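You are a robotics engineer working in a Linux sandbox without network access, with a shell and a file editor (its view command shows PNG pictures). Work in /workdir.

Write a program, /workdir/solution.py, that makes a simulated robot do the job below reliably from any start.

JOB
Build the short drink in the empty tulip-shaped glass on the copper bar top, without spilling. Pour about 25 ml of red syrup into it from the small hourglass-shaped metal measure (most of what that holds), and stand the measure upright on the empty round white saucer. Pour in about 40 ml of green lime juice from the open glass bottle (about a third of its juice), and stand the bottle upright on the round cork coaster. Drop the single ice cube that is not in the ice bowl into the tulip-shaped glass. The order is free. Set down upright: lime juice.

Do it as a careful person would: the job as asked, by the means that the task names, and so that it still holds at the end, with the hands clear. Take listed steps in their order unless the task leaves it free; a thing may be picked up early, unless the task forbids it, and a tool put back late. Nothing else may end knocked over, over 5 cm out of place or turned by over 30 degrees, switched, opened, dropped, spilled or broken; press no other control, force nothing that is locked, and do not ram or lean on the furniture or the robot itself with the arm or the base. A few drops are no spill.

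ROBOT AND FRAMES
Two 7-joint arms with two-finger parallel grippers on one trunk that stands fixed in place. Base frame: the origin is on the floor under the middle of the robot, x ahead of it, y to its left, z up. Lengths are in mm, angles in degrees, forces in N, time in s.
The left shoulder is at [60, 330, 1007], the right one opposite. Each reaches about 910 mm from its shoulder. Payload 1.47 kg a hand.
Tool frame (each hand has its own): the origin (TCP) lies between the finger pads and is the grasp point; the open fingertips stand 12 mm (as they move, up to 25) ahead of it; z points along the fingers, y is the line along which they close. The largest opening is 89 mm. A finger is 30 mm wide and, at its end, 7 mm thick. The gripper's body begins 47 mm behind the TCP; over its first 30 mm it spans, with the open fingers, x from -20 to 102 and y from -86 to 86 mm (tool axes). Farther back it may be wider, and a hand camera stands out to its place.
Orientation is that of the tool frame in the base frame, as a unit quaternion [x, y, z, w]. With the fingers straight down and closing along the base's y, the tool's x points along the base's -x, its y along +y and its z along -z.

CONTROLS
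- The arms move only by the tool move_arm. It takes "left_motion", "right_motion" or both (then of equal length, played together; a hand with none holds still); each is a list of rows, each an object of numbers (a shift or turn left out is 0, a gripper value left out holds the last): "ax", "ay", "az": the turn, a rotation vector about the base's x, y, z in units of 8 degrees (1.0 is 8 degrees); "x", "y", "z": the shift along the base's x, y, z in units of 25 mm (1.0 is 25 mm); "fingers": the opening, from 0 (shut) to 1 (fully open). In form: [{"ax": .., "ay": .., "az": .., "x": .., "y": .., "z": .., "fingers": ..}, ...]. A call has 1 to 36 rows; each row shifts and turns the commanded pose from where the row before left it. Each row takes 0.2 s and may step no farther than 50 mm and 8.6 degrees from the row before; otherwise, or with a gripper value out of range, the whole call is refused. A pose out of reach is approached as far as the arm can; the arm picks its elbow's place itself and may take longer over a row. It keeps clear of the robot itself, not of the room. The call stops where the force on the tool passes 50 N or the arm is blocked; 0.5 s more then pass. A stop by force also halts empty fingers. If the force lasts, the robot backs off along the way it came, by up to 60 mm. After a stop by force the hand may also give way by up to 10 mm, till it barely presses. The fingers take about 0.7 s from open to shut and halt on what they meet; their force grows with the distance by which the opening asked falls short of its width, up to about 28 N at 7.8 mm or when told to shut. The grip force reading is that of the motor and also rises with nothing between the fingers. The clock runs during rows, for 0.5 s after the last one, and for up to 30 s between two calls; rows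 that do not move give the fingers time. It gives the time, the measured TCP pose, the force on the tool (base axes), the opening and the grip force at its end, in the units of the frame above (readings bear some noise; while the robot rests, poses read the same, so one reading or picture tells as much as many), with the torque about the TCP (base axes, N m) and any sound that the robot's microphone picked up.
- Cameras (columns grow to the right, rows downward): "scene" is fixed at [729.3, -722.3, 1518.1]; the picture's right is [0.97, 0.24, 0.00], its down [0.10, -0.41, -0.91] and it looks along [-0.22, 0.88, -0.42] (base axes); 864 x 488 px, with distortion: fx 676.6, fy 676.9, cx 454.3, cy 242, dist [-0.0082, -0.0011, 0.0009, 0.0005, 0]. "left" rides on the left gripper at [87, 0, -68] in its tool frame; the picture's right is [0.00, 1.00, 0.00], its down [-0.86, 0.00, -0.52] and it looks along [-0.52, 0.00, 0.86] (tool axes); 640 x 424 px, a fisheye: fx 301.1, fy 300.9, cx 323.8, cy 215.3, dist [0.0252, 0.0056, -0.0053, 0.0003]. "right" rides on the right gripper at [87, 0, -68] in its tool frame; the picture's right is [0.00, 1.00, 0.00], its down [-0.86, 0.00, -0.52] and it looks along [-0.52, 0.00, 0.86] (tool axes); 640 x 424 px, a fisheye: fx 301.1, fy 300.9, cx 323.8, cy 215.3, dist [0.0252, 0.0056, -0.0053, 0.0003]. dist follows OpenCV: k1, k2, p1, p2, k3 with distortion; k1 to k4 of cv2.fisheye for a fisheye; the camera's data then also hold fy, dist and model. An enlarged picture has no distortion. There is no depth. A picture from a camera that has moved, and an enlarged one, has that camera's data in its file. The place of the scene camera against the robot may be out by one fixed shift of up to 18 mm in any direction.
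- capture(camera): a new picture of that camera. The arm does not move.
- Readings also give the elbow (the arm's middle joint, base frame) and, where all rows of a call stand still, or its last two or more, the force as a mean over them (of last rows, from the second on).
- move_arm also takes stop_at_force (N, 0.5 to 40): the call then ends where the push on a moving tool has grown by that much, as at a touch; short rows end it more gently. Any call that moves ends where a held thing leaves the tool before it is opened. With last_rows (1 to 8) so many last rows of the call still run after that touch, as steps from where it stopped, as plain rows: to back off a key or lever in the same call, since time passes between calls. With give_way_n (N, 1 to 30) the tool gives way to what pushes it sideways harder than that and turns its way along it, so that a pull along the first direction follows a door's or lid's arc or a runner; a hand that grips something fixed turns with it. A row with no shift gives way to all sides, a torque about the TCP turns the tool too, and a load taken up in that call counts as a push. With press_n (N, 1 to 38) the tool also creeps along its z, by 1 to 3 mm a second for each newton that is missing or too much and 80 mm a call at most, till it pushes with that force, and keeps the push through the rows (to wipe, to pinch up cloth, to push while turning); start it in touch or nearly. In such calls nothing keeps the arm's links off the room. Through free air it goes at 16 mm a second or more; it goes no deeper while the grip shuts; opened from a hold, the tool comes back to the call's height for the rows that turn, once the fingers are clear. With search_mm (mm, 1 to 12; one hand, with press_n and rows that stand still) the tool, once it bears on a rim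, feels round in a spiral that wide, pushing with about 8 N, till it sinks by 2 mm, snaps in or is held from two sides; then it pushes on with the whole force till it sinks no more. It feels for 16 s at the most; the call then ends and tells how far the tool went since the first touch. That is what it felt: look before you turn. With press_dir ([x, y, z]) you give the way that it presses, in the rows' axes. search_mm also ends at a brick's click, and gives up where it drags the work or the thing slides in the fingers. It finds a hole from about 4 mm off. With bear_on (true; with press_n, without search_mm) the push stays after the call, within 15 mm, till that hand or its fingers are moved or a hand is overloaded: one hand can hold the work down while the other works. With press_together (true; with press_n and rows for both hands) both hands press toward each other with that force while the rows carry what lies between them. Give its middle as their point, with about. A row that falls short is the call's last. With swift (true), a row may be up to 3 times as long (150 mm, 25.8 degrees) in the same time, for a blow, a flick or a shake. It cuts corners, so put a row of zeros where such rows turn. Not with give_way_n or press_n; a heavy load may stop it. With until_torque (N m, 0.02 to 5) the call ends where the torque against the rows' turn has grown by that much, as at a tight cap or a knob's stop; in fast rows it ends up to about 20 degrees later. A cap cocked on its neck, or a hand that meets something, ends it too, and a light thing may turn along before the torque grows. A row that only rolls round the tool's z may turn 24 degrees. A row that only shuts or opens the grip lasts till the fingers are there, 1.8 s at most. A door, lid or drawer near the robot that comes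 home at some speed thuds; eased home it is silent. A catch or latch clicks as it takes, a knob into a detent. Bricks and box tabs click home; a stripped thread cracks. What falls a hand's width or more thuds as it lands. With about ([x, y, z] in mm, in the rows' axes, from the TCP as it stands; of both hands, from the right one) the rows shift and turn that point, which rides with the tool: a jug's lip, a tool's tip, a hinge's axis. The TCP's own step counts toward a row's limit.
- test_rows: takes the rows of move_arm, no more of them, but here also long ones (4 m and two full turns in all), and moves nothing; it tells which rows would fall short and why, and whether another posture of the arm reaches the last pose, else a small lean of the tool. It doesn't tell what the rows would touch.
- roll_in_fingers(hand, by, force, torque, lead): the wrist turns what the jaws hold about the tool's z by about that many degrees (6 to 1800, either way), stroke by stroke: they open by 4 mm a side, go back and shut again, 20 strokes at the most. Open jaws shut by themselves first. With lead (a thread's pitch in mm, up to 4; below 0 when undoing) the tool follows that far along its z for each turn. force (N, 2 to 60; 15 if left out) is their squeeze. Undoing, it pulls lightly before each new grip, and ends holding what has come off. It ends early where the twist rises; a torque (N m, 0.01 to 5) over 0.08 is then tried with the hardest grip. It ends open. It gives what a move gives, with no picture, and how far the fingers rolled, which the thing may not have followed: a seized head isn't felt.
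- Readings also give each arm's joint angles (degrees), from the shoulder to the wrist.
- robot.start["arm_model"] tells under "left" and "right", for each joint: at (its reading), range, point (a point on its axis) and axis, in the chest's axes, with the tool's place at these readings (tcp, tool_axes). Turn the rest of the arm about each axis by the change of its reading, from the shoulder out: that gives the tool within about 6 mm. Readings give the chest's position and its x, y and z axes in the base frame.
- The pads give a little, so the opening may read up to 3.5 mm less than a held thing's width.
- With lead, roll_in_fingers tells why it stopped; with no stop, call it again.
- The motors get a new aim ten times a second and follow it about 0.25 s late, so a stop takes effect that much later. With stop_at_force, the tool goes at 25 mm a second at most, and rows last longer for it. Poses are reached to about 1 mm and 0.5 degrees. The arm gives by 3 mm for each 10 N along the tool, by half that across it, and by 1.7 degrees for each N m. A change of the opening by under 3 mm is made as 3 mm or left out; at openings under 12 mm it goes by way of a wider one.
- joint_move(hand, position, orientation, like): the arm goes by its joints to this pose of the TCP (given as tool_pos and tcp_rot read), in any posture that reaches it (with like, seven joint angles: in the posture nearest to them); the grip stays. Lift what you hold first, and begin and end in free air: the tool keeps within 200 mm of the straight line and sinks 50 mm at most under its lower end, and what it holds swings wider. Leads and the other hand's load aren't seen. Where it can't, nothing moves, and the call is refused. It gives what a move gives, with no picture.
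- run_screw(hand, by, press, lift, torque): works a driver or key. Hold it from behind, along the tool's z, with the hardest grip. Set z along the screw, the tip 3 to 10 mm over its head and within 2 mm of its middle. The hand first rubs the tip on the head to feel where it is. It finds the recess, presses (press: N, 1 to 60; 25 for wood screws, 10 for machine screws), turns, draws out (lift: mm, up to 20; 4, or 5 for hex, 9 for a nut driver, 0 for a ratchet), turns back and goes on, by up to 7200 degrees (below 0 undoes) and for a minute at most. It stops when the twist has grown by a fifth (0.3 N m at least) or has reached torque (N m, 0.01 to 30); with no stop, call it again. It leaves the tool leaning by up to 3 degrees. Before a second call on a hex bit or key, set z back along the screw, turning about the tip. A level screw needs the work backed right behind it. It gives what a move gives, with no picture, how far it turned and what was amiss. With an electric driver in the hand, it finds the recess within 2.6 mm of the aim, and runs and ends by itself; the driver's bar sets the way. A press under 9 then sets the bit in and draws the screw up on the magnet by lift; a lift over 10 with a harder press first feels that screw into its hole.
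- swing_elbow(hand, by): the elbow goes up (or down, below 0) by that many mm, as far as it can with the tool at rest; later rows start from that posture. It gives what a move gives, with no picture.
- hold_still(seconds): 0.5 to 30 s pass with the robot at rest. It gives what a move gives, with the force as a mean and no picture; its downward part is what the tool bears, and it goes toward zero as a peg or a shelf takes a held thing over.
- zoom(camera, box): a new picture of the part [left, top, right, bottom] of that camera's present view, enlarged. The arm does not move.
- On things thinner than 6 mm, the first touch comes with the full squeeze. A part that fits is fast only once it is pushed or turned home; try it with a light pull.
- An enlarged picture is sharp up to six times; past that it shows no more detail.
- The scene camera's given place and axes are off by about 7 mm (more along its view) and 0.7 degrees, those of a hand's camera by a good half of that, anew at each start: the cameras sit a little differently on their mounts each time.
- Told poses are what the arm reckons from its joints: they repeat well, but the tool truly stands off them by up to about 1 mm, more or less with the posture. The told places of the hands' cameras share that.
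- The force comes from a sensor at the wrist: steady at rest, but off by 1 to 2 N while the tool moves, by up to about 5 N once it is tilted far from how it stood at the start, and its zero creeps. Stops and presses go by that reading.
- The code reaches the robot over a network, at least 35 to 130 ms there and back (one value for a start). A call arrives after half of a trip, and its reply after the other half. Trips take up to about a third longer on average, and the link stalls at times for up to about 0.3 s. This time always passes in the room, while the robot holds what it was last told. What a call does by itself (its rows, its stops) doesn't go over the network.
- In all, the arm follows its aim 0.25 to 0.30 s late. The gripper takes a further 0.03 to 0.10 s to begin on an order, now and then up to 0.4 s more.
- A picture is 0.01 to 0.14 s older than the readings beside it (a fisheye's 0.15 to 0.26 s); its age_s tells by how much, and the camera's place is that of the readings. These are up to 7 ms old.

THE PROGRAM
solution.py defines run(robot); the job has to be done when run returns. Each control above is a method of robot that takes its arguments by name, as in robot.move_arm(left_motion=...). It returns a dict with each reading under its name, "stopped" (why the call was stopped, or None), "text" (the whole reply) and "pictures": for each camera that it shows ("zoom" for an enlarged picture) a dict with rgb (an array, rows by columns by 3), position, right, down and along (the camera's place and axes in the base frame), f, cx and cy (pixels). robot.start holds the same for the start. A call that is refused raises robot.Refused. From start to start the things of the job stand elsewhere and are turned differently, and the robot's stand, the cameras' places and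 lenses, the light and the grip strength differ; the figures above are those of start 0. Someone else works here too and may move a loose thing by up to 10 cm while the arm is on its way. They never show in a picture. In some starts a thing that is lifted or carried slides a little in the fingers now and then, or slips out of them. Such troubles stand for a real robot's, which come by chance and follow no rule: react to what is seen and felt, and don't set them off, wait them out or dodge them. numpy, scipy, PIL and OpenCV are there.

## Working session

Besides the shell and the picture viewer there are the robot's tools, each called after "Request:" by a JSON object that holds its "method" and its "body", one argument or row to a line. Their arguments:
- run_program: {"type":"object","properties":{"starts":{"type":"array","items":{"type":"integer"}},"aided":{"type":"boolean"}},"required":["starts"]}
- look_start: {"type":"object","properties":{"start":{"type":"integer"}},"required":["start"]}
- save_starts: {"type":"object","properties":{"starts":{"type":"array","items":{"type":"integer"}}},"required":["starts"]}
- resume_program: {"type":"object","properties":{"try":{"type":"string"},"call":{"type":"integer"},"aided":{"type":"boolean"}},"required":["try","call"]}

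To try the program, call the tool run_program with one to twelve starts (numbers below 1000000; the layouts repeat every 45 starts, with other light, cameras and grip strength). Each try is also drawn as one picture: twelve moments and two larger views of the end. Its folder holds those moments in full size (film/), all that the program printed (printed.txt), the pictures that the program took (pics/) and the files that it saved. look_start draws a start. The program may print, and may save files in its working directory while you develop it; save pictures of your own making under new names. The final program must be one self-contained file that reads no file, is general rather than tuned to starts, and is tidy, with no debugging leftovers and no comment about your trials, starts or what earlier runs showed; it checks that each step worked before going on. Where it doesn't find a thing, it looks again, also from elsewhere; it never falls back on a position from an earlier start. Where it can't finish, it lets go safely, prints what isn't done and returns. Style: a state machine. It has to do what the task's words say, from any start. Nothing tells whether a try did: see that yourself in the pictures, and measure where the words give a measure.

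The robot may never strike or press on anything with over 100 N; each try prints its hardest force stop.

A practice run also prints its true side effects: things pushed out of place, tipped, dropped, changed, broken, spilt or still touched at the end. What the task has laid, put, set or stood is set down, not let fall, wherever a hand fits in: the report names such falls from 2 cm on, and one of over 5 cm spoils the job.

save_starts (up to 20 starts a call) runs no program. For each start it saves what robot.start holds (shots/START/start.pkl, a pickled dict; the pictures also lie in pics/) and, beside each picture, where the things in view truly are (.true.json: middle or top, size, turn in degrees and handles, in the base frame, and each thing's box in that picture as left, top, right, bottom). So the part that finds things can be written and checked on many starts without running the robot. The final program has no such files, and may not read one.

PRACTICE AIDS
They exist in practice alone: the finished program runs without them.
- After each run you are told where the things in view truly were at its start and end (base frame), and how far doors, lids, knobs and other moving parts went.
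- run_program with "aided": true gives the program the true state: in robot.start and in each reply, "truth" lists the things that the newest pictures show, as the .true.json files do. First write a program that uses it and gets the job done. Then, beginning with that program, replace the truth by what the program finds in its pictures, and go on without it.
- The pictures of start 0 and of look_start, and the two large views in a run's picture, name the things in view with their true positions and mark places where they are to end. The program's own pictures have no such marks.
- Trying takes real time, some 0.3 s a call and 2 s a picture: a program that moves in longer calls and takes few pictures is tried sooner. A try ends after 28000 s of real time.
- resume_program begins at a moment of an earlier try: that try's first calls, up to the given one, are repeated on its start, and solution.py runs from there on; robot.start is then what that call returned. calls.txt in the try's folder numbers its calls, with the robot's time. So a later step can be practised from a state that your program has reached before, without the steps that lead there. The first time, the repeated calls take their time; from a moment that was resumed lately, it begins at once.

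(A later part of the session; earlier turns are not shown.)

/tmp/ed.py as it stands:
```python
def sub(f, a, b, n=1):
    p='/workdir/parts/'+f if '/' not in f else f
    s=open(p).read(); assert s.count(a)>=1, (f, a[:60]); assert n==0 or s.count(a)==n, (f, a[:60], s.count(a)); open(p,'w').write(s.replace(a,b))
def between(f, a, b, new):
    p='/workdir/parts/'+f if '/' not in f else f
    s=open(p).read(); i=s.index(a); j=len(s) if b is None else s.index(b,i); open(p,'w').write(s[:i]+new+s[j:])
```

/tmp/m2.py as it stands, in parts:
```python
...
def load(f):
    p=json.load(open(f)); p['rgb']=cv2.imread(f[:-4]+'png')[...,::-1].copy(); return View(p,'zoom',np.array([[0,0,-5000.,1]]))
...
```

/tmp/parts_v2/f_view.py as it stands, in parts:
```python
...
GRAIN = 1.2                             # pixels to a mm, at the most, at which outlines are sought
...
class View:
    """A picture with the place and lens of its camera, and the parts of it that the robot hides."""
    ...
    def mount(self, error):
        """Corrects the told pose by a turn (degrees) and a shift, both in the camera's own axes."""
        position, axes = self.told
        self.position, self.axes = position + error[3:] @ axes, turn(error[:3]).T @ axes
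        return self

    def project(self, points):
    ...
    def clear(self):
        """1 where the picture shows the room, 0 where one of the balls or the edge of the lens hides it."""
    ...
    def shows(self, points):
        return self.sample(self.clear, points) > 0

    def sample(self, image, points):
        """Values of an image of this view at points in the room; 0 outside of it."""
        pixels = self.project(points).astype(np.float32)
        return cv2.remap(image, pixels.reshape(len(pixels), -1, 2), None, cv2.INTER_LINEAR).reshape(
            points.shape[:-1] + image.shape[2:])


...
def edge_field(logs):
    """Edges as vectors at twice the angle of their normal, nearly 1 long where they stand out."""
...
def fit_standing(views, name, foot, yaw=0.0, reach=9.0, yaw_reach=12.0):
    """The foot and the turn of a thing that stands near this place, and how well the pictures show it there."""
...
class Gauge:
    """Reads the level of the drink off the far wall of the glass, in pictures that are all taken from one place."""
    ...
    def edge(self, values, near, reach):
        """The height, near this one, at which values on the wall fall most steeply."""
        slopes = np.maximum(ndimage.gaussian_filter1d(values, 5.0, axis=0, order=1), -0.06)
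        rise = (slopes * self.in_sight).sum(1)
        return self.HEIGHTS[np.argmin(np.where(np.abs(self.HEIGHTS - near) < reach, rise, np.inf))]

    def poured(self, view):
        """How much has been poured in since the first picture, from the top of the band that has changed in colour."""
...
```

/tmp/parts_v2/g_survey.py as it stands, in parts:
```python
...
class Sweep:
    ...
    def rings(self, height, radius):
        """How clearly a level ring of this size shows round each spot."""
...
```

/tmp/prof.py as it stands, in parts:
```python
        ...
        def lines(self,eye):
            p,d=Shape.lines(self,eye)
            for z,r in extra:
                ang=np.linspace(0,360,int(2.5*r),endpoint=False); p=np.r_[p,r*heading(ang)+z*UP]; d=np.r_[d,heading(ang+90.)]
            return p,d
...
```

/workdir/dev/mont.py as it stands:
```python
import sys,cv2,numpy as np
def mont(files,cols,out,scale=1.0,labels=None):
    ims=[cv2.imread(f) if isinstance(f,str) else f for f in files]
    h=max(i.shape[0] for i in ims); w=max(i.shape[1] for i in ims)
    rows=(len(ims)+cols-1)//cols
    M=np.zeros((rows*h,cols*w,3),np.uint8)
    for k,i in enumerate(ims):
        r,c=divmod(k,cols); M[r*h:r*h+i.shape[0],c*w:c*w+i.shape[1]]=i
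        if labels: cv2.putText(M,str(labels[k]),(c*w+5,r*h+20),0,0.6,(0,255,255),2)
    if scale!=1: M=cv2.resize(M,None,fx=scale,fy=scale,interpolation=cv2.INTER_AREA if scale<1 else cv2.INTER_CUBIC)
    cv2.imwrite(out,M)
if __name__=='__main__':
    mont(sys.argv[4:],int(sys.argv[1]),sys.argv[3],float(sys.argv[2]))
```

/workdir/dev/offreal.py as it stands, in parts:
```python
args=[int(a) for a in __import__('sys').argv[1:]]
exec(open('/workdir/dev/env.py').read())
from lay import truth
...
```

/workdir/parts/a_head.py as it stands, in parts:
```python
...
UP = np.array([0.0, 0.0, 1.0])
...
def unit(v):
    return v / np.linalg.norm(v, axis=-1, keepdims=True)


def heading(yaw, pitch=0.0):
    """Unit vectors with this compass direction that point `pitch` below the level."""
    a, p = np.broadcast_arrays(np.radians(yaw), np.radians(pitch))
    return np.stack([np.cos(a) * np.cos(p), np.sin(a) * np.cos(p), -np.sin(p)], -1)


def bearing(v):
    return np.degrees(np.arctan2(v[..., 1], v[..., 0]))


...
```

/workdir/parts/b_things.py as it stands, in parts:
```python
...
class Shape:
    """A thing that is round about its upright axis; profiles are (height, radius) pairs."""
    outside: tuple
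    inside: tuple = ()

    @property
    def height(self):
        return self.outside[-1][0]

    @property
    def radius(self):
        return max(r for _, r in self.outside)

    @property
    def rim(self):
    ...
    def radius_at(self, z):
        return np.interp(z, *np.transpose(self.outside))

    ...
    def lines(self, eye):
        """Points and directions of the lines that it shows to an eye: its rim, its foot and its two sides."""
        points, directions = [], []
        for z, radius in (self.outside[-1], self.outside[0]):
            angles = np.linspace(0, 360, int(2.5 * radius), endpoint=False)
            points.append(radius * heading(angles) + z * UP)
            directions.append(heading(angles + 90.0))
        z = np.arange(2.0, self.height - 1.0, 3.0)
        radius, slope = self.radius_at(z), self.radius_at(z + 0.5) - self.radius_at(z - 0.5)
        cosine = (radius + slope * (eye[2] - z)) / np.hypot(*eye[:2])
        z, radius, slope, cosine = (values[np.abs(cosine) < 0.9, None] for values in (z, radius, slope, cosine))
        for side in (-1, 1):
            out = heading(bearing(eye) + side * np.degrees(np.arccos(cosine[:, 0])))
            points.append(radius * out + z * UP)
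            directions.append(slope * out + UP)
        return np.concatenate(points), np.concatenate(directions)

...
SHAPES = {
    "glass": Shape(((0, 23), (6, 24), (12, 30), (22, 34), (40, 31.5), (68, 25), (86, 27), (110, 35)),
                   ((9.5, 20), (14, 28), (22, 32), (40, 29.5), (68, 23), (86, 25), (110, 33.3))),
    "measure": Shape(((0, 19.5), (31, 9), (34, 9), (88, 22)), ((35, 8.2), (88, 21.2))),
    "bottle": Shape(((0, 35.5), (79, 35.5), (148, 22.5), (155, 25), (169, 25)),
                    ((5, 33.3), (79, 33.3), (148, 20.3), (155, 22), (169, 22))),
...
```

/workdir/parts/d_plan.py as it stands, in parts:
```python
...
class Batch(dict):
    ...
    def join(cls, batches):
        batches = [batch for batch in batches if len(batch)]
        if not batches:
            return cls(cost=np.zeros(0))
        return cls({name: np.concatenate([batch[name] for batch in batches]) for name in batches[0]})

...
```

```bash
cd /workdir && export OMP_NUM_THREADS=1 OPENBLAS_NUM_THREADS=1 && cat > /tmp/rings.py <<'E'
exec(open('/workdir/dev/env.py').read())
G=SHAPES['glass']
Z=np.arange(-6,120.,1.0); A=np.arange(-180,180,5.)
acc=[]; data=[]
for f in sorted(glob.glob('/tmp/zooms/*.pkl')):
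    run,g=pickle.load(open(f,'rb')); s=g[0]
    v=View(s,s['hand'],s['balls']).mount(s['error']); along=heading(bearing(s['foot']-v.position))
    foot,_,m=fit_standing([v],'glass',s['foot']-4*along,reach=6.)
    shrink=min(1.0,GRAIN*np.linalg.norm(foot-v.position)/v.focal[0])
    edges=cv2.resize(edge_field(cv2.resize(v.logs,None,fx=shrink,fy=shrink,interpolation=cv2.INTER_AREA)),v.clear.shape[::-1])
    ang=bearing(-along)+A
    P=foot+Z[:,None,None]*UP+G.radius_at(Z)[:,None,None]*heading(ang); run_=v.project(P+0.1*heading(ang+90))-v.project(P)
    tw=2*np.arctan2(-run_[...,1],run_[...,0]); e=v.sample(edges,P); r=np.where(v.shows(P),e[...,0]*np.cos(tw)+e[...,1]*np.sin(tw),np.nan)
    acc.append(r); data.append((f,run,s['name'],len(g),(foot-s['foot'])@along,m,np.degrees(np.arcsin(unit(v.position-foot)[2]))))
pickle.dump((acc,data),open('/tmp/rings.pkl','wb'))
E
python3 /tmp/rings.py && cat > /tmp/rings2.py <<'E'
import pickle,numpy as np,cv2
acc,data=pickle.load(open('/tmp/rings.pkl','rb')); acc=np.array(acc); Z=np.arange(-6,120.); A=np.arange(-180,180,5.)
el=np.array([d[-1] for d in data]); nm=np.array([d[2] for d in data])
ims=[]
for sel in (nm=='measure',nm=='bottle',nm=='cube',el<35,(el>=35)&(el<42),el>=42):
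    m=np.nanmean(acc[sel],0); im=cv2.applyColorMap(np.clip((m[::-1]+0.2)/0.9*255,0,255).astype(np.uint8),cv2.COLORMAP_TURBO); ims.append(cv2.resize(im,None,fx=3,fy=6,interpolation=cv2.INTER_NEAREST))
im=np.hstack(ims)
for z in range(0,120,10): cv2.putText(im,str(z),(2,int((119-z+0.5)*6)+4),0,0.45,(255,255,255),1)
cv2.imwrite('/workdir/view/a.png',im)
m=np.nanmean(acc,0)
for i,z in enumerate(Z):
    n,f=m[i,np.abs(A)<70].mean(),m[i,np.abs(A)>110].mean()
    if max(n,f)>0.2: print(z,'%.2f %.2f'%(n,f))
E
python3 /tmp/rings2.py
```

```text
0.0 0.24 -0.05
1.0 0.25 -0.05
2.0 0.23 -0.04
3.0 0.20 -0.03
4.0 0.22 -0.01
5.0 0.32 0.02
6.0 0.42 0.05
7.0 0.43 0.06
8.0 0.43 0.04
9.0 0.43 0.00
10.0 0.41 -0.03
11.0 0.39 -0.03
12.0 0.37 -0.02
13.0 0.38 -0.00
14.0 0.40 0.01
15.0 0.42 0.03
16.0 0.44 0.04
17.0 0.45 0.05
18.0 0.44 0.09
19.0 0.42 0.15
20.0 0.40 0.20
21.0 0.39 0.18
22.0 0.38 0.12
23.0 0.39 0.08
24.0 0.39 0.04
25.0 0.35 0.02
26.0 0.28 0.01
27.0 0.22 0.01
95.0 0.22 -0.12
96.0 0.26 -0.11
97.0 0.28 -0.11
98.0 0.31 -0.09
99.0 0.32 -0.09
100.0 0.33 -0.08
101.0 0.32 -0.08
102.0 0.30 -0.08
103.0 0.26 -0.08
104.0 0.21 -0.07
107.0 0.26 0.04
108.0 0.40 0.18
109.0 0.51 0.29
110.0 0.54 0.26
111.0 0.45 0.13
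112.0 0.27 0.03
```

View /workdir/view/a.png

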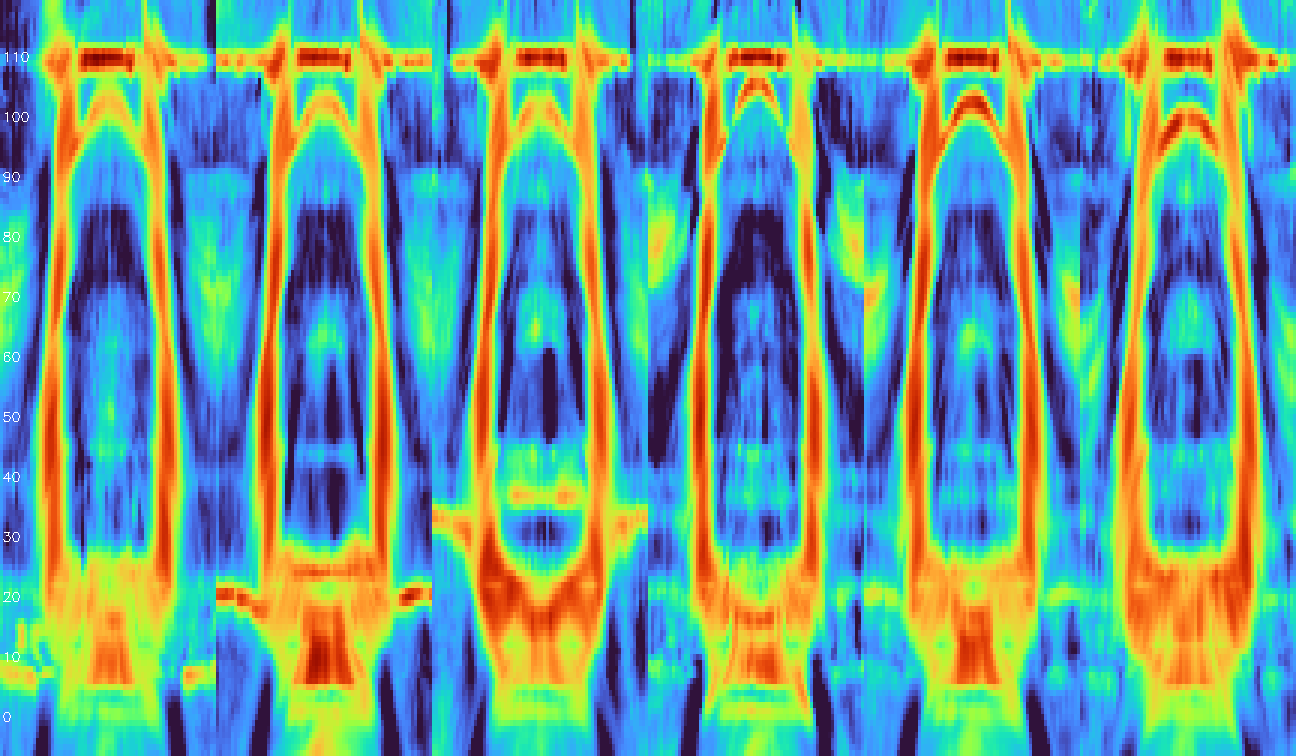

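```bash
cd /workdir && export OMP_NUM_THREADS=1 OPENBLAS_NUM_THREADS=1 && cat > /tmp/comp.py <<'E'
exec(open('/workdir/dev/env.py').read())
G=SHAPES['glass']
def comps(v,foot):
    along=heading(bearing(foot-v.position)); aside=np.cross(UP,along)
    a,b=np.meshgrid(np.arange(-24,25.),np.arange(-7,8.),indexing='ij')
    feet=foot+a.reshape(-1,1)*along+b.reshape(-1,1)*aside
    shrink=min(1.0,GRAIN*np.linalg.norm(foot-v.position)/v.focal[0])
    edges=cv2.resize(edge_field(cv2.resize(v.logs,None,fx=shrink,fy=shrink,interpolation=cv2.INTER_AREA)),v.clear.shape[::-1])
    def score(p,d):
        spots=foot+p; r=v.project(spots+0.1*d)-v.project(spots); tw=2*np.arctan2(-r[:,1],r[:,0]); seen=v.shows(spots[None])[0]
        if not seen.any(): return np.zeros(a.shape),0
        e=v.sample(edges,feet[:,None]+p[seen]); return (e[...,0]*np.cos(tw[seen])+e[...,1]*np.sin(tw[seen])).sum(1).reshape(a.shape),seen.sum()
    out={}
    for z,r in ((110,35),(0,23),(-4,23),(6,24),(7.5,25.5),(9.5,20),(114,35)):
        ang=np.linspace(0,360,int(2.5*r),endpoint=False); near=heading(ang)@along<0
        for k,sel in (('n',near),('f',~near)): out[f'{k}{z}']=score((r*heading(ang)+z*UP)[sel],heading(ang+90.)[sel])
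    p,d=G.lines(v.position-foot); n=int(2.5*35)+int(2.5*23); out['sides']=score(p[n:],d[n:])
    return out
res=[]
for f in sorted(glob.glob('/tmp/zooms/*.pkl')):
    run,g=pickle.load(open(f,'rb')); s=g[0]
    v=View(s,s['hand'],s['balls']).mount(s['error'])
    res.append((f[-7:-4]+' '+run+' '+s['name'],comps(v,s['foot'])))
pickle.dump(res,open('/tmp/comp.pkl','wb'))
E
python3 /tmp/comp.py; cat > /tmp/comp2.py <<'E'
import pickle,numpy as np
from scipy import ndimage
res=pickle.load(open('/tmp/comp.pkl','rb')); X=np.arange(-24,25)
def ev(name,w,prior=0,show=False):
    offs=[];mar=[];ms=[]
    for tag,c in res:
        m=sum(k*c[n][0] for n,k in w.items())/sum(k*c[n][1] for n,k in w.items() if k>0); p=m.max(1)
        ref=(c['n110'][0]+c['f110'][0]+c['sides'][0]*2+c['n0'][0]*.5+c['n6'][0]*.5).max(1)-3*(np.abs(X+3.5)>7)*100; t=X[np.argmax(ref)]
        pp=p-prior*((X+3)/10)**2
        own=np.abs(X-t)<=3; mar.append(pp[own].max()-pp[np.abs(X-t)>5].max()); offs.append(X[np.argmax(pp)]); ms.append(p[own].max())
        if show and mar[-1]<0.04: print('    ',tag,t,offs[-1],'%.3f'%mar[-1])
    offs,mar=np.array(offs),np.array(mar)
    print('%-44s off %.1f sd %.1f range %d..%d | match min %.2f mean %.2f | margin min %.3f p3 %.3f p10 %.3f med %.3f'%(name,offs.mean(),offs.std(),offs.min(),offs.max(),min(ms),np.mean(ms),mar.min(),*np.percentile(mar,[3,10,50])))
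base={'n110':1,'f110':1,'sides':1}
ev('now',{**base,'n0':1,'f0':1},show=True)
ev('rim+sides',base,show=True)
ev('+n0',{**base,'n0':1})
ev('+n6',{**base,'n6':1})
ev('+ring6',{**base,'n6':1,'f6':1})
ev('+ring7.5',{**base,'n7.5':1,'f7.5':1},show=True)
ev('+n0 n6',{**base,'n0':1,'n6':1})
ev('+ring 0, 6',{**base,'n0':1,'f0':1,'n6':1,'f6':1})
ev('+ring 9.5',{**base,'n9.5':1,'f9.5':1})
ev('+n0 n6 -n-4',{**base,'n0':1,'n6':1,'n-4':-1})
ev('+n0 -n-4',{**base,'n0':1,'n-4':-1})
ev('+n6 -n-4',{**base,'n6':1,'n-4':-1})
ev('+n6 -n-4 -114',{**base,'n6':1,'n-4':-1,'n114':-.5,'f114':-.5})
for pr in (0.03,0.06): ev('rim+sides prior %s'%pr,base,pr); ev('ring6 prior %s'%pr,{**base,'n6':1,'f6':1},pr); ev('now prior',{**base,'n0':1,'f0':1},pr)
E
python3 /tmp/comp2.py
```

```text
     022 043_start21 measure -1 -1 0.019
     079 046_start42 measure -9 -10 0.026
     098 047_start74 measure -3 -3 0.032
     101 047_start82 measure -1 -1 0.036
     118 070_start164 measure -3 -4 0.021
     121 071_start165 measure -5 13 -0.009
     133 071_start168 measure -2 -3 0.030
now                                          off -3.4 sd 3.2 range -24..13 | match min 0.24 mean nan | margin min nan p3 nan p10 nan med nan
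rim+sides                                    off -3.9 sd 3.0 range -24..3 | match min 0.32 mean nan | margin min nan p3 nan p10 nan med nan
+n0                                          off -3.6 sd 2.9 range -24..3 | match min 0.30 mean nan | margin min nan p3 nan p10 nan med nan
+n6                                          off -3.4 sd 2.9 range -24..3 | match min 0.32 mean nan | margin min nan p3 nan p10 nan med nan
+ring6                                       off -3.3 sd 2.9 range -24..3 | match min 0.27 mean nan | margin min nan p3 nan p10 nan med nan
     141 071_start170 cube -5 -5 0.024
+ring7.5                                     off -3.4 sd 2.9 range -24..3 | match min 0.26 mean nan | margin min nan p3 nan p10 nan med nan
+n0 n6                                       off -3.2 sd 2.8 range -24..3 | match min 0.30 mean nan | margin min nan p3 nan p10 nan med nan
+ring 0, 6                                   off -3.1 sd 2.8 range -24..3 | match min 0.19 mean nan | margin min nan p3 nan p10 nan med nan
+ring 9.5                                    off -3.9 sd 3.0 range -24..3 | match min 0.27 mean nan | margin min nan p3 nan p10 nan med nan
+n0 n6 -n-4                                  off -3.2 sd 2.8 range -24..3 | match min 0.29 mean nan | margin min nan p3 nan p10 nan med nan
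+n0 -n-4                                     off -3.7 sd 2.9 range -24..3 | match min 0.29 mean nan | margin min nan p3 nan p10 nan med nan
+n6 -n-4                                     off -3.4 sd 2.9 range -24..3 | match min 0.31 mean nan | margin min nan p3 nan p10 nan med nan
+n6 -n-4 -114                                off -3.3 sd 2.9 range -24..3 | match min 0.28 mean nan | margin min nan p3 nan p10 nan med nan
rim+sides prior 0.03                         off -3.8 sd 2.9 range -24..3 | match min 0.32 mean nan | margin min nan p3 nan p10 nan med nan
ring6 prior 0.03                             off -3.3 sd 2.8 range -24..3 | match min 0.27 mean nan | margin min nan p3 nan p10 nan med nan
now prior                                    off -3.5 sd 2.9 range -24..3 | match min 0.24 mean nan | margin min nan p3 nan p10 nan med nan
rim+sides prior 0.06                         off -3.8 sd 2.9 range -24..3 | match min 0.32 mean nan | margin min nan p3 nan p10 nan med nan
ring6 prior 0.06                             off -3.3 sd 2.8 range -24..3 | match min 0.27 mean nan | margin min nan p3 nan p10 nan med nan
now prior                                    off -3.5 sd 2.8 range -24..3 | match min 0.24 mean nan | margin min nan p3 nan p10 nan med nan/tmp/comp2.py:7: RuntimeWarning: invalid value encountered in divide
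  m=sum(k*c[n][0] for n,k in w.items())/sum(k*c[n][1] for n,k in w.items() if k>0); p=m.max(1)
```

```bash
cd /workdir && sed -i "s/^res=pickle.load(open('\/tmp\/comp.pkl','rb'));/res=[r for r in pickle.load(open('\/tmp\/comp.pkl','rb')) if r[1]['sides'][1]>5 or print('unseen',r[0])];/" /tmp/comp2.py && python3 /tmp/comp2.py
```

```text
unseen 006 036_start20 bottle
     022 043_start21 measure -1 -1 0.019
     079 046_start42 measure -9 -10 0.026
     098 047_start74 measure -3 -3 0.032
     101 047_start82 measure -1 -1 0.036
     118 070_start164 measure -3 -4 0.021
     121 071_start165 measure -5 13 -0.009
     133 071_start168 measure -2 -3 0.030
now                                          off -3.3 sd 2.7 range -11..13 | match min 0.24 mean 0.34 | margin min -0.009 p3 0.031 p10 0.055 med 0.111
rim+sides                                    off -3.8 sd 2.5 range -12..3 | match min 0.32 mean 0.45 | margin min 0.055 p3 0.084 p10 0.123 med 0.177
+n0                                          off -3.5 sd 2.4 range -12..3 | match min 0.30 mean 0.41 | margin min 0.039 p3 0.075 p10 0.089 med 0.142
+n6                                          off -3.3 sd 2.4 range -11..3 | match min 0.32 mean 0.44 | margin min 0.023 p3 0.055 p10 0.100 med 0.157
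+ring6                                       off -3.2 sd 2.3 range -11..3 | match min 0.27 mean 0.38 | margin min 0.013 p3 0.055 p10 0.080 med 0.140
     141 071_start170 cube -5 -5 0.024
+ring7.5                                     off -3.3 sd 2.3 range -11..3 | match min 0.26 mean 0.38 | margin min 0.024 p3 0.064 p10 0.092 med 0.146
+n0 n6                                       off -3.1 sd 2.3 range -11..3 | match min 0.30 mean 0.41 | margin min 0.036 p3 0.061 p10 0.073 med 0.123
+ring 0, 6                                   off -3.0 sd 2.3 range -11..3 | match min 0.19 mean 0.31 | margin min 0.011 p3 0.026 p10 0.043 med 0.092
+ring 9.5                                    off -3.8 sd 2.5 range -11..3 | match min 0.27 mean 0.38 | margin min 0.044 p3 0.072 p10 0.084 med 0.132
+n0 n6 -n-4                                  off -3.1 sd 2.2 range -11..3 | match min 0.29 mean 0.39 | margin min 0.051 p3 0.067 p10 0.082 med 0.129
+n0 -n-4                                     off -3.5 sd 2.4 range -12..3 | match min 0.29 mean 0.40 | margin min 0.059 p3 0.081 p10 0.094 med 0.145
+n6 -n-4                                     off -3.3 sd 2.3 range -11..3 | match min 0.31 mean 0.42 | margin min 0.023 p3 0.082 p10 0.106 med 0.162
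+n6 -n-4 -114                                off -3.2 sd 2.3 range -11..3 | match min 0.28 mean 0.41 | margin min 0.052 p3 0.089 p10 0.111 med 0.165
rim+sides prior 0.03                         off -3.7 sd 2.4 range -11..3 | match min 0.32 mean 0.45 | margin min 0.055 p3 0.101 p10 0.138 med 0.190
ring6 prior 0.03                             off -3.2 sd 2.3 range -11..3 | match min 0.27 mean 0.38 | margin min 0.031 p3 0.062 p10 0.088 med 0.149
now prior                                    off -3.4 sd 2.3 range -11..3 | match min 0.24 mean 0.34 | margin min 0.015 p3 0.052 p10 0.064 med 0.124
rim+sides prior 0.06                         off -3.7 sd 2.3 range -11..3 | match min 0.32 mean 0.45 | margin min 0.042 p3 0.108 p10 0.140 med 0.201
ring6 prior 0.06                             off -3.1 sd 2.2 range -10..3 | match min 0.27 mean 0.38 | margin min 0.038 p3 0.071 p10 0.100 med 0.158
now prior                                    off -3.4 sd 2.3 range -11..3 | match min 0.24 mean 0.34 | margin min 0.005 p3 0.056 p10 0.077 med 0.136
```

```bash
cd /workdir && export OMP_NUM_THREADS=1 OPENBLAS_NUM_THREADS=1 && cp -r parts /tmp/parts_v3 && python3 - <<'E'
exec(open('/tmp/ed.py').read())
sub('parts/b_things.py','''    inside: tuple = ()

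''','''    inside: tuple = ()
    plain_foot: bool = True     # whether its foot shows as one clear line

''')
sub('parts/b_things.py',"for z, radius in (self.outside[-1], self.outside[0]):","for z, radius in (self.outside[-1], self.outside[0])[:1 + self.plain_foot]:")
sub('parts/b_things.py',"(86, 25), (110, 33.3))),","(86, 25), (110, 33.3)), plain_foot=False),")
E
cat > /tmp/lev.py <<'E'
exec(open('/workdir/dev/env.py').read())
G=SHAPES['glass']
def scan(v,foot):
    g=Gauge(v,foot,0.); depth=g.first@g.DEPTH; H=g.HEIGHTS
    e=g.edge(depth,30,18); u,o=depth[np.searchsorted(H,e+np.array([-2.5,2.5]))]
    c=np.percentile(depth[:-50]-depth[50:],40,axis=1); Hc=H[25:-25]; ok=(Hc>12)&(Hc<48); i=np.argmax(np.where(ok,c,-9)); e2=g.edge(depth,Hc[i],3.)
    return '%4.1f %5.2f; %4.1f %5.2f'%(e,np.percentile(u-o,40),e2,c[i])
for f in sorted(glob.glob('/tmp/zooms/*.pkl')):
    run,g=pickle.load(open(f,'rb')); s=g[0]
    if s['name']=='cube' or len(g)<2: continue
    vs=[View(s,s['hand'],s['balls']).mount(s['error']) for s in g]
    foot,_,m=fit_standing(vs[:1],'glass',s['foot'],reach=18.); along=heading(bearing(foot-vs[0].position))
    i=1 if s['name']=='measure' else min(2,len(g)-1)
    try:
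        ga=Gauge(vs[i],foot,0. if i==1 else 20.3); ml=[ga.poured(v) for v in vs[i+1:]]; t='%.1f->%.1f %s'%(ga.start,ga.level,' '.join('%.0f'%x for x in ml))
    except Trouble as e: t=str(e)
    print(f[-7:-4],'%-13s'%run,s['name'][0],'%+5.1f %.2f'%((foot-s['foot'])@along,m),'| first',scan(vs[i],foot),'| last',scan(vs[-1],foot),'|',t,flush=True)
E
python3 /tmp/lev.py > /tmp/lev.txt; grep ' m ' /tmp/lev.txt; grep ' b ' /tmp/lev.txt
```

```text
000 036_start18   m  -3.9 0.45 | first 13.6  0.05; 41.7  0.10 | last 21.2  1.31; 21.2  1.32 | 0.0->20.1 0 25
004 036_start20   m  -6.7 0.42 | first 15.2 -0.05; 22.5  0.01 | last 22.0  0.96; 22.0  0.98 | 0.0->20.8 0 27
007 036_start22   m  -6.3 0.46 | first 13.6  0.08; 13.6  0.09 | last 21.2  1.56; 21.2  1.60 | 0.0->20.3 0 26
010 036_start23   m  -3.0 0.38 | first 13.6 -0.00; 24.1  0.07 | last 22.0  1.13; 22.0  1.13 | 0.0->20.7 0 27
013 043_start14   m  -3.3 0.33 | first 13.9  0.02; 41.4  0.05 | last 22.2  1.25; 22.2  1.27 | 0.0->20.9 0 27
016 043_start19   m  -4.7 0.47 | first 12.9  0.11; 12.9  0.11 | last 21.9  1.05; 21.9  1.15 | 0.0->20.8 0 27
019 043_start20   m  -4.4 0.42 | first 12.1 -0.01; 11.4  0.06 | last 22.4  0.49; 22.4  1.19 | 0.0->21.3 0 29
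022 043_start21   m  -0.8 0.48 | first 12.1  0.03; 11.6  0.03 | last 20.4  1.09; 20.4  1.15 | 0.0->19.6 0 23
025 043_start22   m  -3.9 0.46 | first 24.3  0.02; 50.3  0.08 | last 20.0  0.82; 20.0  0.95 | 0.0->19.0 0 22
028 043_start24   m  -2.3 0.39 | first 12.7  0.06; 12.7  0.06 | last 21.2  1.34; 21.2  1.36 | 0.0->20.0 0 25
031 044_start26   m  +1.9 0.38 | first 14.0  0.03; 37.4  0.05 | last 21.9  1.12; 21.9  1.14 | 0.0->20.8 27
034 044_start27   m  -3.9 0.40 | first 14.7  0.10; 14.7  0.14 | last 22.6  1.67; 22.6  1.69 | 0.0->21.3 29
037 044_start29   m  -3.2 0.42 | first 12.1  0.03; 21.1  0.05 | last 21.1  1.03; 21.1  1.05 | 0.0->19.9 24
040 044_start35   m  -1.2 0.39 | first 15.3 -0.06; 15.3  0.03 | last 20.8  1.13; 20.8  1.14 | 0.0->20.1 25
043 045_start28   m  -2.9 0.45 | first 12.9 -0.01; 20.2  0.04 | last 21.3  1.12; 21.3  1.15 | 0.0->20.1 25
046 045_start30   m  -6.3 0.44 | first 13.0  0.04; 21.3  0.05 | last 21.4  1.30; 21.4  1.30 | 0.0->20.1 25
049 045_start31   m  -4.1 0.45 | first 12.1  0.04; 11.1  0.04 | last 22.0  1.10; 22.0  1.15 | 0.0->21.8 30
052 045_start33   m  -5.8 0.40 | first 15.3  0.00; 15.3  0.05 | last 22.3  1.10; 22.3  1.20 | 0.0->21.2 28
055 045_start34   m  -3.1 0.39 | first 39.2 -0.05; 10.7  0.04 | last 22.2  0.81; 22.2  1.00 | 0.0->21.5 29
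058 046_start32   m  -4.9 0.53 | first 13.9 -0.07; 39.1  0.03 | last 22.3  1.12; 22.3  1.13 | 0.0->21.3 29
061 046_start36   m  -4.8 0.47 | first 13.4  0.00; 43.0  0.05 | last 21.1  1.12; 21.1  1.16 | 0.0->20.0 25
064 046_start37   m  -2.3 0.48 | first 24.3 -0.02; 44.6  0.04 | last 20.9  0.82; 20.9  0.84 | 0.0->19.9 24
067 046_start38   m  -1.7 0.52 | first 21.5  0.04; 21.5  0.04 | last 20.6  0.99; 20.6  1.02 | 0.0->19.6 23
070 046_start39   m  -0.4 0.46 | first 13.4  0.05; 13.4  0.07 | last 21.4  1.31; 21.4  1.34 | 0.0->20.2 25
073 046_start40   m  -1.6 0.45 | first 13.9  0.03; 11.3  0.05 | last 22.3  1.30; 22.3  1.30 | 0.0->21.3 29
076 046_start41   m  -1.2 0.47 | first 13.7  0.01; 48.1  0.04 | last 22.2  1.35; 22.2  1.37 | 0.0->21.0 28
079 046_start42   m -10.0 0.37 | first 13.6 -0.03; 21.6  0.06 | last 20.9  1.08; 20.9  1.09 | 0.0->19.7 24
082 046_start43   m  -2.4 0.38 | first 19.0  0.12; 19.0  0.13 | last 21.8  0.23; 21.8  0.31 | 0.0->20.7 27
086 046_start44   m  -7.4 0.37 | first 13.6  0.04; 28.6  0.08 | last 21.1  1.53; 21.1  1.56 | 0.0->20.2 25
089 047_start50   m  -7.6 0.32 | first 17.5 -0.06; 50.8  0.01 | last 22.6  0.78; 22.6  0.88 | 0.0->21.5 29
092 047_start53   m  -2.9 0.50 | first 13.9 -0.02; 28.3  0.02 | last 21.9  1.22; 21.9  1.23 | 0.0->20.8 27
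095 047_start66   m  -4.0 0.44 | first 37.9 -0.00; 10.6  0.04 | last 22.3  0.20; 22.3  1.73 | 0.0->21.3 29
098 047_start74   m  -3.1 0.49 | first 12.1 -0.01; 24.4  0.03 | last 21.4  0.95; 21.4  1.01 | 0.0->20.1 25
101 047_start82   m  -1.7 0.43 | first 12.1 -0.04; 38.8  0.02 | last 21.2  0.85; 21.2  0.87 | 0.0->20.1 25
104 047_start83   m  -3.1 0.60 | first 14.1  0.05; 14.1  0.06 | last 22.2  1.51; 22.2  1.55 | 0.0->21.1 28
107 047_start88   m  +0.9 0.41 | first 12.1 -0.01; 38.8  0.03 | last 21.0  0.99; 21.0  1.01 | 0.0->19.8 24
110 047_start89   m  -3.6 0.39 | first 13.6  0.04; 20.5  0.08 | last 20.9  1.54; 20.9  1.58 | 0.0->19.9 24
115 052_start108  m  -1.7 0.53 | first 48.0  0.04; 41.2  0.07 | last 20.7  1.07; 20.7  1.16 | 0.0->19.4 23
118 070_start164  m  -3.5 0.51 | first 12.8 -0.00; 39.3  0.02 | last 21.4  1.02; 21.4  1.07 | 0.0->20.2 25
121 071_start165  m  -6.2 0.47 | first 14.8 -0.01; 24.1  0.05 | last 24.6  1.30; 24.6  1.35 | 0.0->23.4 26 35 35
122 071_start165  m  -4.3 0.48 | first 23.4  1.80; 23.4  1.81 | last 23.4  1.80; 23.4  1.81 | 0.0->0.0 
123 071_start165  m  -6.2 0.48 | first 23.6  1.61; 23.6  2.08 | last 23.6  1.61; 23.6  2.08 | 0.0->0.0 
124 071_start165  m  -2.0 0.35 | first 22.3  1.43; 22.3  1.42 | last 22.1  1.42; 22.1  1.42 | 0.0->0.0 0 0 0
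125 071_start165  m  -3.8 0.51 | first 24.0  1.32; 24.0  1.39 | last 24.1  1.31; 24.1  1.39 | 0.0->0.0 0 0 0
126 071_start165  m  -5.3 0.45 | first 23.3  1.75; 23.3  1.76 | last 23.4  1.73; 23.4  1.75 | 0.0->0.0 0 0 0
127 071_start166  m  -7.9 0.39 | first 16.5 -0.03; 10.9  0.04 | last 21.3  0.97; 21.3  1.06 | 0.0->20.9 27
130 071_start167  m  -2.4 0.47 | first 12.5 -0.02; 30.3  0.04 | last 21.4  1.28; 21.4  1.32 | 0.0->20.8 27
133 071_start168  m  -3.3 0.36 | first 12.3  0.04; 12.3  0.05 | last 22.1  1.28; 22.1  1.29 | 0.0->21.0 28
136 071_start169  m  -8.4 0.45 | first 41.7  0.02; 41.7  0.03 | last 21.9  0.80; 21.9  0.97 | 0.0->20.8 27
139 071_start170  m  -2.8 0.50 | first 12.1 -0.08; 49.4  0.02 | last 21.8  1.08; 21.8  1.16 | 0.0->20.5 26
142 071_start171  m  +0.3 0.52 | first 13.4 -0.01; 21.1  0.02 | last 21.5  1.03; 21.5  1.04 | 0.0->20.4 26
145 071_start172  m  -4.6 0.41 | first 12.8 -0.03; 41.4  0.02 | last 21.6  1.05; 21.6  1.07 | 0.0->20.4 26
001 036_start18   b  -1.9 0.50 | first 20.1  1.34; 20.1  1.39 | last 28.0  0.36; 28.0  0.36 | 18.9->26.0 0 0 22
002 036_start18   b  -2.5 0.54 | first 27.7  1.22; 27.7  1.23 | last 32.3  0.55; 32.3  0.56 | the level of the drink is not in sight
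005 036_start20   b  -4.4 0.37 | first 22.8  0.00; 22.8  1.07 | last 22.8  0.00; 22.8  1.07 | 0.0->0.0 
008 036_start22   b  -6.1 0.51 | first 21.0  1.35; 21.0  1.41 | last 39.7  0.70; 39.7  0.75 | 19.8->38.1 0 7 24 38 47 55
011 036_start23   b  -2.1 0.54 | first 21.5  1.44; 21.5  1.44 | last 36.3  1.09; 36.3  1.11 | 20.3->34.7 0 0 20 34 44
014 043_start14   b  -2.7 0.49 | first 21.5  1.30; 21.5  1.40 | last 36.4  1.31; 36.4  1.33 | 20.3->35.1 0 0 18 35 45
017 043_start19   b  -3.4 0.40 | first 21.2  1.42; 21.2  1.50 | last 33.5  0.63; 33.5  0.65 | 20.0->32.4 0 5 22 38
020 043_start20   b  -3.4 0.46 | first 21.1  1.03; 21.1  1.05 | last 33.2  1.14; 33.2  1.16 | 19.9->32.2 0 7 20 38
023 043_start21   b  -0.2 0.52 | first 21.0  1.32; 21.0  1.40 | last 34.9  0.53; 34.9  0.57 | 19.8->33.5 0 8 17 35 42
026 043_start22   b  -5.8 0.50 | first 21.3  1.41; 21.3  1.50 | last 35.3  1.24; 35.3  1.25 | 20.1->34.0 0 0 22 36 43
029 043_start24   b  -3.9 0.43 | first 22.0  1.30; 22.0  1.30 | last 36.2  1.10; 36.2  1.11 | 20.8->35.0 0 0 20 35 43
032 044_start26   b  +2.1 0.51 | first 21.8  1.24; 21.8  1.32 | last 35.8  0.54; 35.8  0.57 | 20.6->34.5 0 12 26 36 42
035 044_start27   b  -5.8 0.48 | first 21.5  0.91; 21.5  1.30 | last 34.7  0.12; 34.7  0.21 | 20.3->34.8 0 20 30 44
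038 044_start29   b  -3.0 0.45 | first 21.4  0.81; 21.4  0.83 | last 14.6 -0.02; 48.8  0.01 | 20.2->36.7 0 0 20 36 44 50
041 044_start35   b  -3.2 0.47 | first 21.2  1.15; 21.2  1.21 | last 33.7  0.49; 33.7  0.52 | 20.0->32.3 0 6 23 38
044 045_start28   b  -2.4 0.45 | first 21.8  1.27; 21.8  1.34 | last 35.6  0.60; 35.6  0.62 | 20.6->34.4 0 6 23 36 42
047 045_start30   b  -2.1 0.47 | first 22.8  1.38; 22.8  1.50 | last 35.9  0.47; 35.9  0.51 | 21.6->34.8 0 5 23 33 40
050 045_start31   b  -2.7 0.47 | first 22.7  1.26; 22.7  1.27 | last 36.2  0.44; 36.2  0.48 | 21.5->34.8 0 10 23 36 41
053 045_start33   b  -5.5 0.49 | first 22.5  1.25; 22.5  1.27 | last 35.3  0.59; 35.3  0.63 | 21.3->34.1 0 7 22 32 39
056 045_start34   b  -9.2 0.39 | first 22.9  1.46; 22.9  1.64 | last 34.9  1.15; 34.9  1.20 | 21.7->33.7 0 4 25 37
059 046_start32   b  -5.5 0.50 | first 21.6  1.11; 21.6  1.20 | last 34.0  0.57; 34.0  0.60 | 20.4->32.7 0 0 23 34 38
062 046_start36   b  -5.8 0.46 | first 21.6  1.55; 21.6  1.58 | last 35.7  0.75; 35.7  0.78 | 20.4->34.5 0 14 22 36 43
065 046_start37   b  -1.8 0.47 | first 20.6  0.77; 20.6  0.87 | last 46.0  0.24; 46.0  0.29 | 19.4->45.0 0 6 22 35 59 75
068 046_start38   b  -1.8 0.47 | first 20.9  1.32; 20.9  1.36 | last 34.1  0.93; 34.1  0.93 | 19.7->32.7 0 6 20 36 40
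071 046_start39   b  -0.8 0.45 | first 21.0  1.37; 21.0  1.37 | last 35.0  1.12; 35.0  1.14 | 19.8->33.9 0 4 26 32 43
074 046_start40   b  -2.7 0.57 | first 22.9  1.13; 22.9  1.13 | last 36.1  0.84; 36.1  0.88 | 21.7->34.9 0 0 25 31 40
077 046_start41   b  -2.0 0.37 | first 20.9  1.14; 20.9  1.15 | last 35.7  0.55; 35.7  0.55 | 19.7->34.8 0 0 19 35 46
080 046_start42   b -10.7 0.42 | first 21.5  1.09; 21.5  1.12 | last 36.1  1.25; 36.1  1.25 | 20.3->34.8 0 7 21 31 44
083 046_start43   b  -2.4 0.45 | first 22.1  0.02; 22.1  0.28 | last 36.1  0.81; 36.1  1.00 | the level of the drink is not in sight
087 046_start44   b  -9.9 0.40 | first 21.5  1.54; 21.5  1.55 | last 36.4  1.53; 36.4  1.54 | 20.3->35.4 0 7 22 29 46
090 047_start50   b -10.5 0.42 | first 22.2  0.97; 22.2  1.00 | last 34.5  0.36; 34.5  0.39 | 21.0->33.2 0 6 20 33 37
093 047_start53   b  -2.4 0.39 | first 21.8  1.34; 21.8  1.35 | last 33.6  0.46; 33.6  0.54 | 20.6->32.6 0 6 22 37
096 047_start66   b  -4.8 0.52 | first 21.8  1.51; 21.8  1.56 | last 36.7  0.63; 36.7  0.65 | 20.6->35.4 0 8 19 35 45
099 047_start74   b  -3.0 0.50 | first 21.8  1.03; 21.8  1.10 | last 35.8  0.65; 35.8  0.67 | 20.6->34.4 0 5 17 35 42
102 047_start82   b  -3.5 0.50 | first 21.6  1.20; 21.6  1.24 | last 35.5  0.56; 35.5  0.57 | 20.4->34.2 0 8 21 36 42
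105 047_start83   b  -4.1 0.51 | first 22.3  1.36; 22.3  1.44 | last 35.8  0.67; 35.8  0.72 | 21.1->34.6 0 8 20 36 41
108 047_start88   b  +3.1 0.49 | first 20.5  0.94; 20.5  0.96 | last 32.6  0.58; 32.6  0.59 | 19.3->31.5 0 11 28 38
111 047_start89   b  -4.3 0.44 | first 21.2  1.54; 21.2  1.57 | last 33.6  0.83; 33.6  0.98 | 20.0->32.5 0 6 25 34 38
116 052_start108  b  -2.6 0.57 | first 21.2  1.65; 21.2  1.71 | last 34.5  0.68; 34.5  0.69 | 20.0->33.4 0 3 21 32 41
119 070_start164  b  -5.1 0.42 | first 21.7  1.03; 21.7  1.06 | last 35.7  0.46; 35.7  0.47 | 20.5->34.6 0 6 26 36 43
128 071_start166  b  -6.5 0.46 | first 21.4  1.10; 21.4  1.14 | last 35.7  0.33; 35.7  0.39 | 20.2->34.3 0 8 25 31 43
131 071_start167  b  -0.3 0.50 | first 20.6  1.27; 20.6  1.30 | last 35.1  1.21; 35.1  1.22 | 19.4->33.5 0 0 18 34 43
134 071_start168  b  -6.7 0.49 | first 23.2  1.08; 23.2  1.18 | last 36.8  0.54; 36.8  0.58 | 22.0->35.8 0 0 23 34 42
137 071_start169  b  -3.8 0.52 | first 21.7  1.13; 21.7  1.30 | last 34.7  0.58; 34.7  0.61 | 20.5->33.4 0 1 19 35 40
140 071_start170  b  -1.6 0.47 | first 20.8  1.10; 20.8  1.15 | last 34.1  1.09; 34.1  1.11 | 19.6->32.7 0 8 22 35 40
143 071_start171  b  +0.4 0.50 | first 22.5  0.94; 22.5  0.96 | last 35.0  0.51; 35.0  0.54 | 21.3->33.9 0 0 13 30 39
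146 071_start172  b  -3.4 0.43 | first 21.1  1.07; 21.1  1.09 | last 35.5  0.55; 35.5  0.56 | 19.9->34.2 0 0 18 33 44
```

```bash
cd /workdir && grep -v "find\|no aim" runs/071_start171/log.txt | cut -c1-220 | sed -n 20,50p; cat runs/071_start171/calls.txt | sed -n 160,180p | cut -c1-200
```

```text
 787 #143 t252.3    confirm saucer match 0.44 off [ 0.5 -0.7] err [1.2 1. ]
 803 #148 t263.4    lowered [-0.3  0.1  0.8]
 812 #152 t269.0    confirm measure match 0.35 off [-0.1 -0.4] err [1.5 0.3]
 818 #155 t273.9 TAKE
 840 #164 t288.0    confirm bottle match 0.40 off [ 0.1 -0.2] err [0.8 0.3]
 853 #169 t296.3    in hand lifted tilt 0 middle off [ 0.5 -0.1 -0.4] w 69.9 F 28
 853 #169 t296.3 BRING bottle left width 69.9
 867 #170 t300.9     move_arm ['heard: thud', 'stopped in row 12 (left hand): the held thing left the tool; the commanded pose is now the measured one']
 867 #170 t300.9   TROUBLE the left arm did not get through: stopped in row 12 (left hand): the held thing left the tool; the commanded pose is now the measured one
 867 #170 t300.9 RECOVER bottle left width 36.9
 897 #179 t317.9 SURVEY
1130 #273 t416.3 PLAN
1144 #273 t416.3    plan bLP>S w71 p15 c5.6 | cR>S w26 p48 c4.4
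1144 #273 t416.3 TAKE
1191 #281 t456.7    confirm bottle match 0.43 off [ 0.1 -1. ] err [0.5 0. ]
1208 #286 t465.6    in hand lifted tilt 0 middle off [ 0.1  0.2 -0.8] w 69.2 F 27
1208 #286 t465.6 BRING bottle left width 69.2
1229 #290 t475.2    in hand carried pour tilt 0 middle off [-0.4  0.  -1.7] w 68.4 F 26
1230 #290 t475.2 POUR bottle left width 68.4
1245 #294 t482.8    watch right away 713 elev 32 from -112 hidden 0.00
1247 #295 t482.8    confirm glass match 0.37 off [-0.  -0.8] err [ 0.7 -0. ]
1249 #296 t482.8    sunk -2.5 true 0.1
1301 #302 t495.9    level 21.4 -> 21.4, poured 0.0 ml, was due 40.0
1331 #306 t503.7    level 21.4 -> 21.4, poured 0.0 ml, was due 40.0
1368 #310 t511.4    level 21.4 -> 25.4, poured 12.7 ml, was due 40.0
1406 #314 t519.5    level 25.4 -> 31.0, poured 29.7 ml, was due 27.3
1443 #318 t527.8    level 31.0 -> 34.0, poured 38.5 ml, was due 10.3
1469 #323 t538.0 DELIVER bottle left width 68.4
1482 #328 t547.0    in hand carried stand tilt 0 middle off [-6.7 -0.3 -3.1] w 68.4 F 25
1482 #328 t547.0 STAND bottle left width 68.4
1492 #332 t553.6    watch right away 659 elev 44 from -110 hidden 0.50
160 284.5 s joint_move
161 285.6 s joint_move
162 286.9 s joint_move
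163 288.0 s hold_still
164 288.1 s capture
165 290.8 s move_arm
166 293.4 s move_arm
167 295.2 s move_arm
168 296.3 s hold_still
169 296.3 s capture
170 300.9 s move_arm
171 302.5 s hold_still
172 304.9 s move_arm
173 307.4 s move_arm
174 309.0 s joint_move
175 310.3 s joint_move
176 311.6 s joint_move
177 314.7 s joint_move
178 316.8 s joint_move
179 317.9 s joint_move
180 319.0 s hold_still
```

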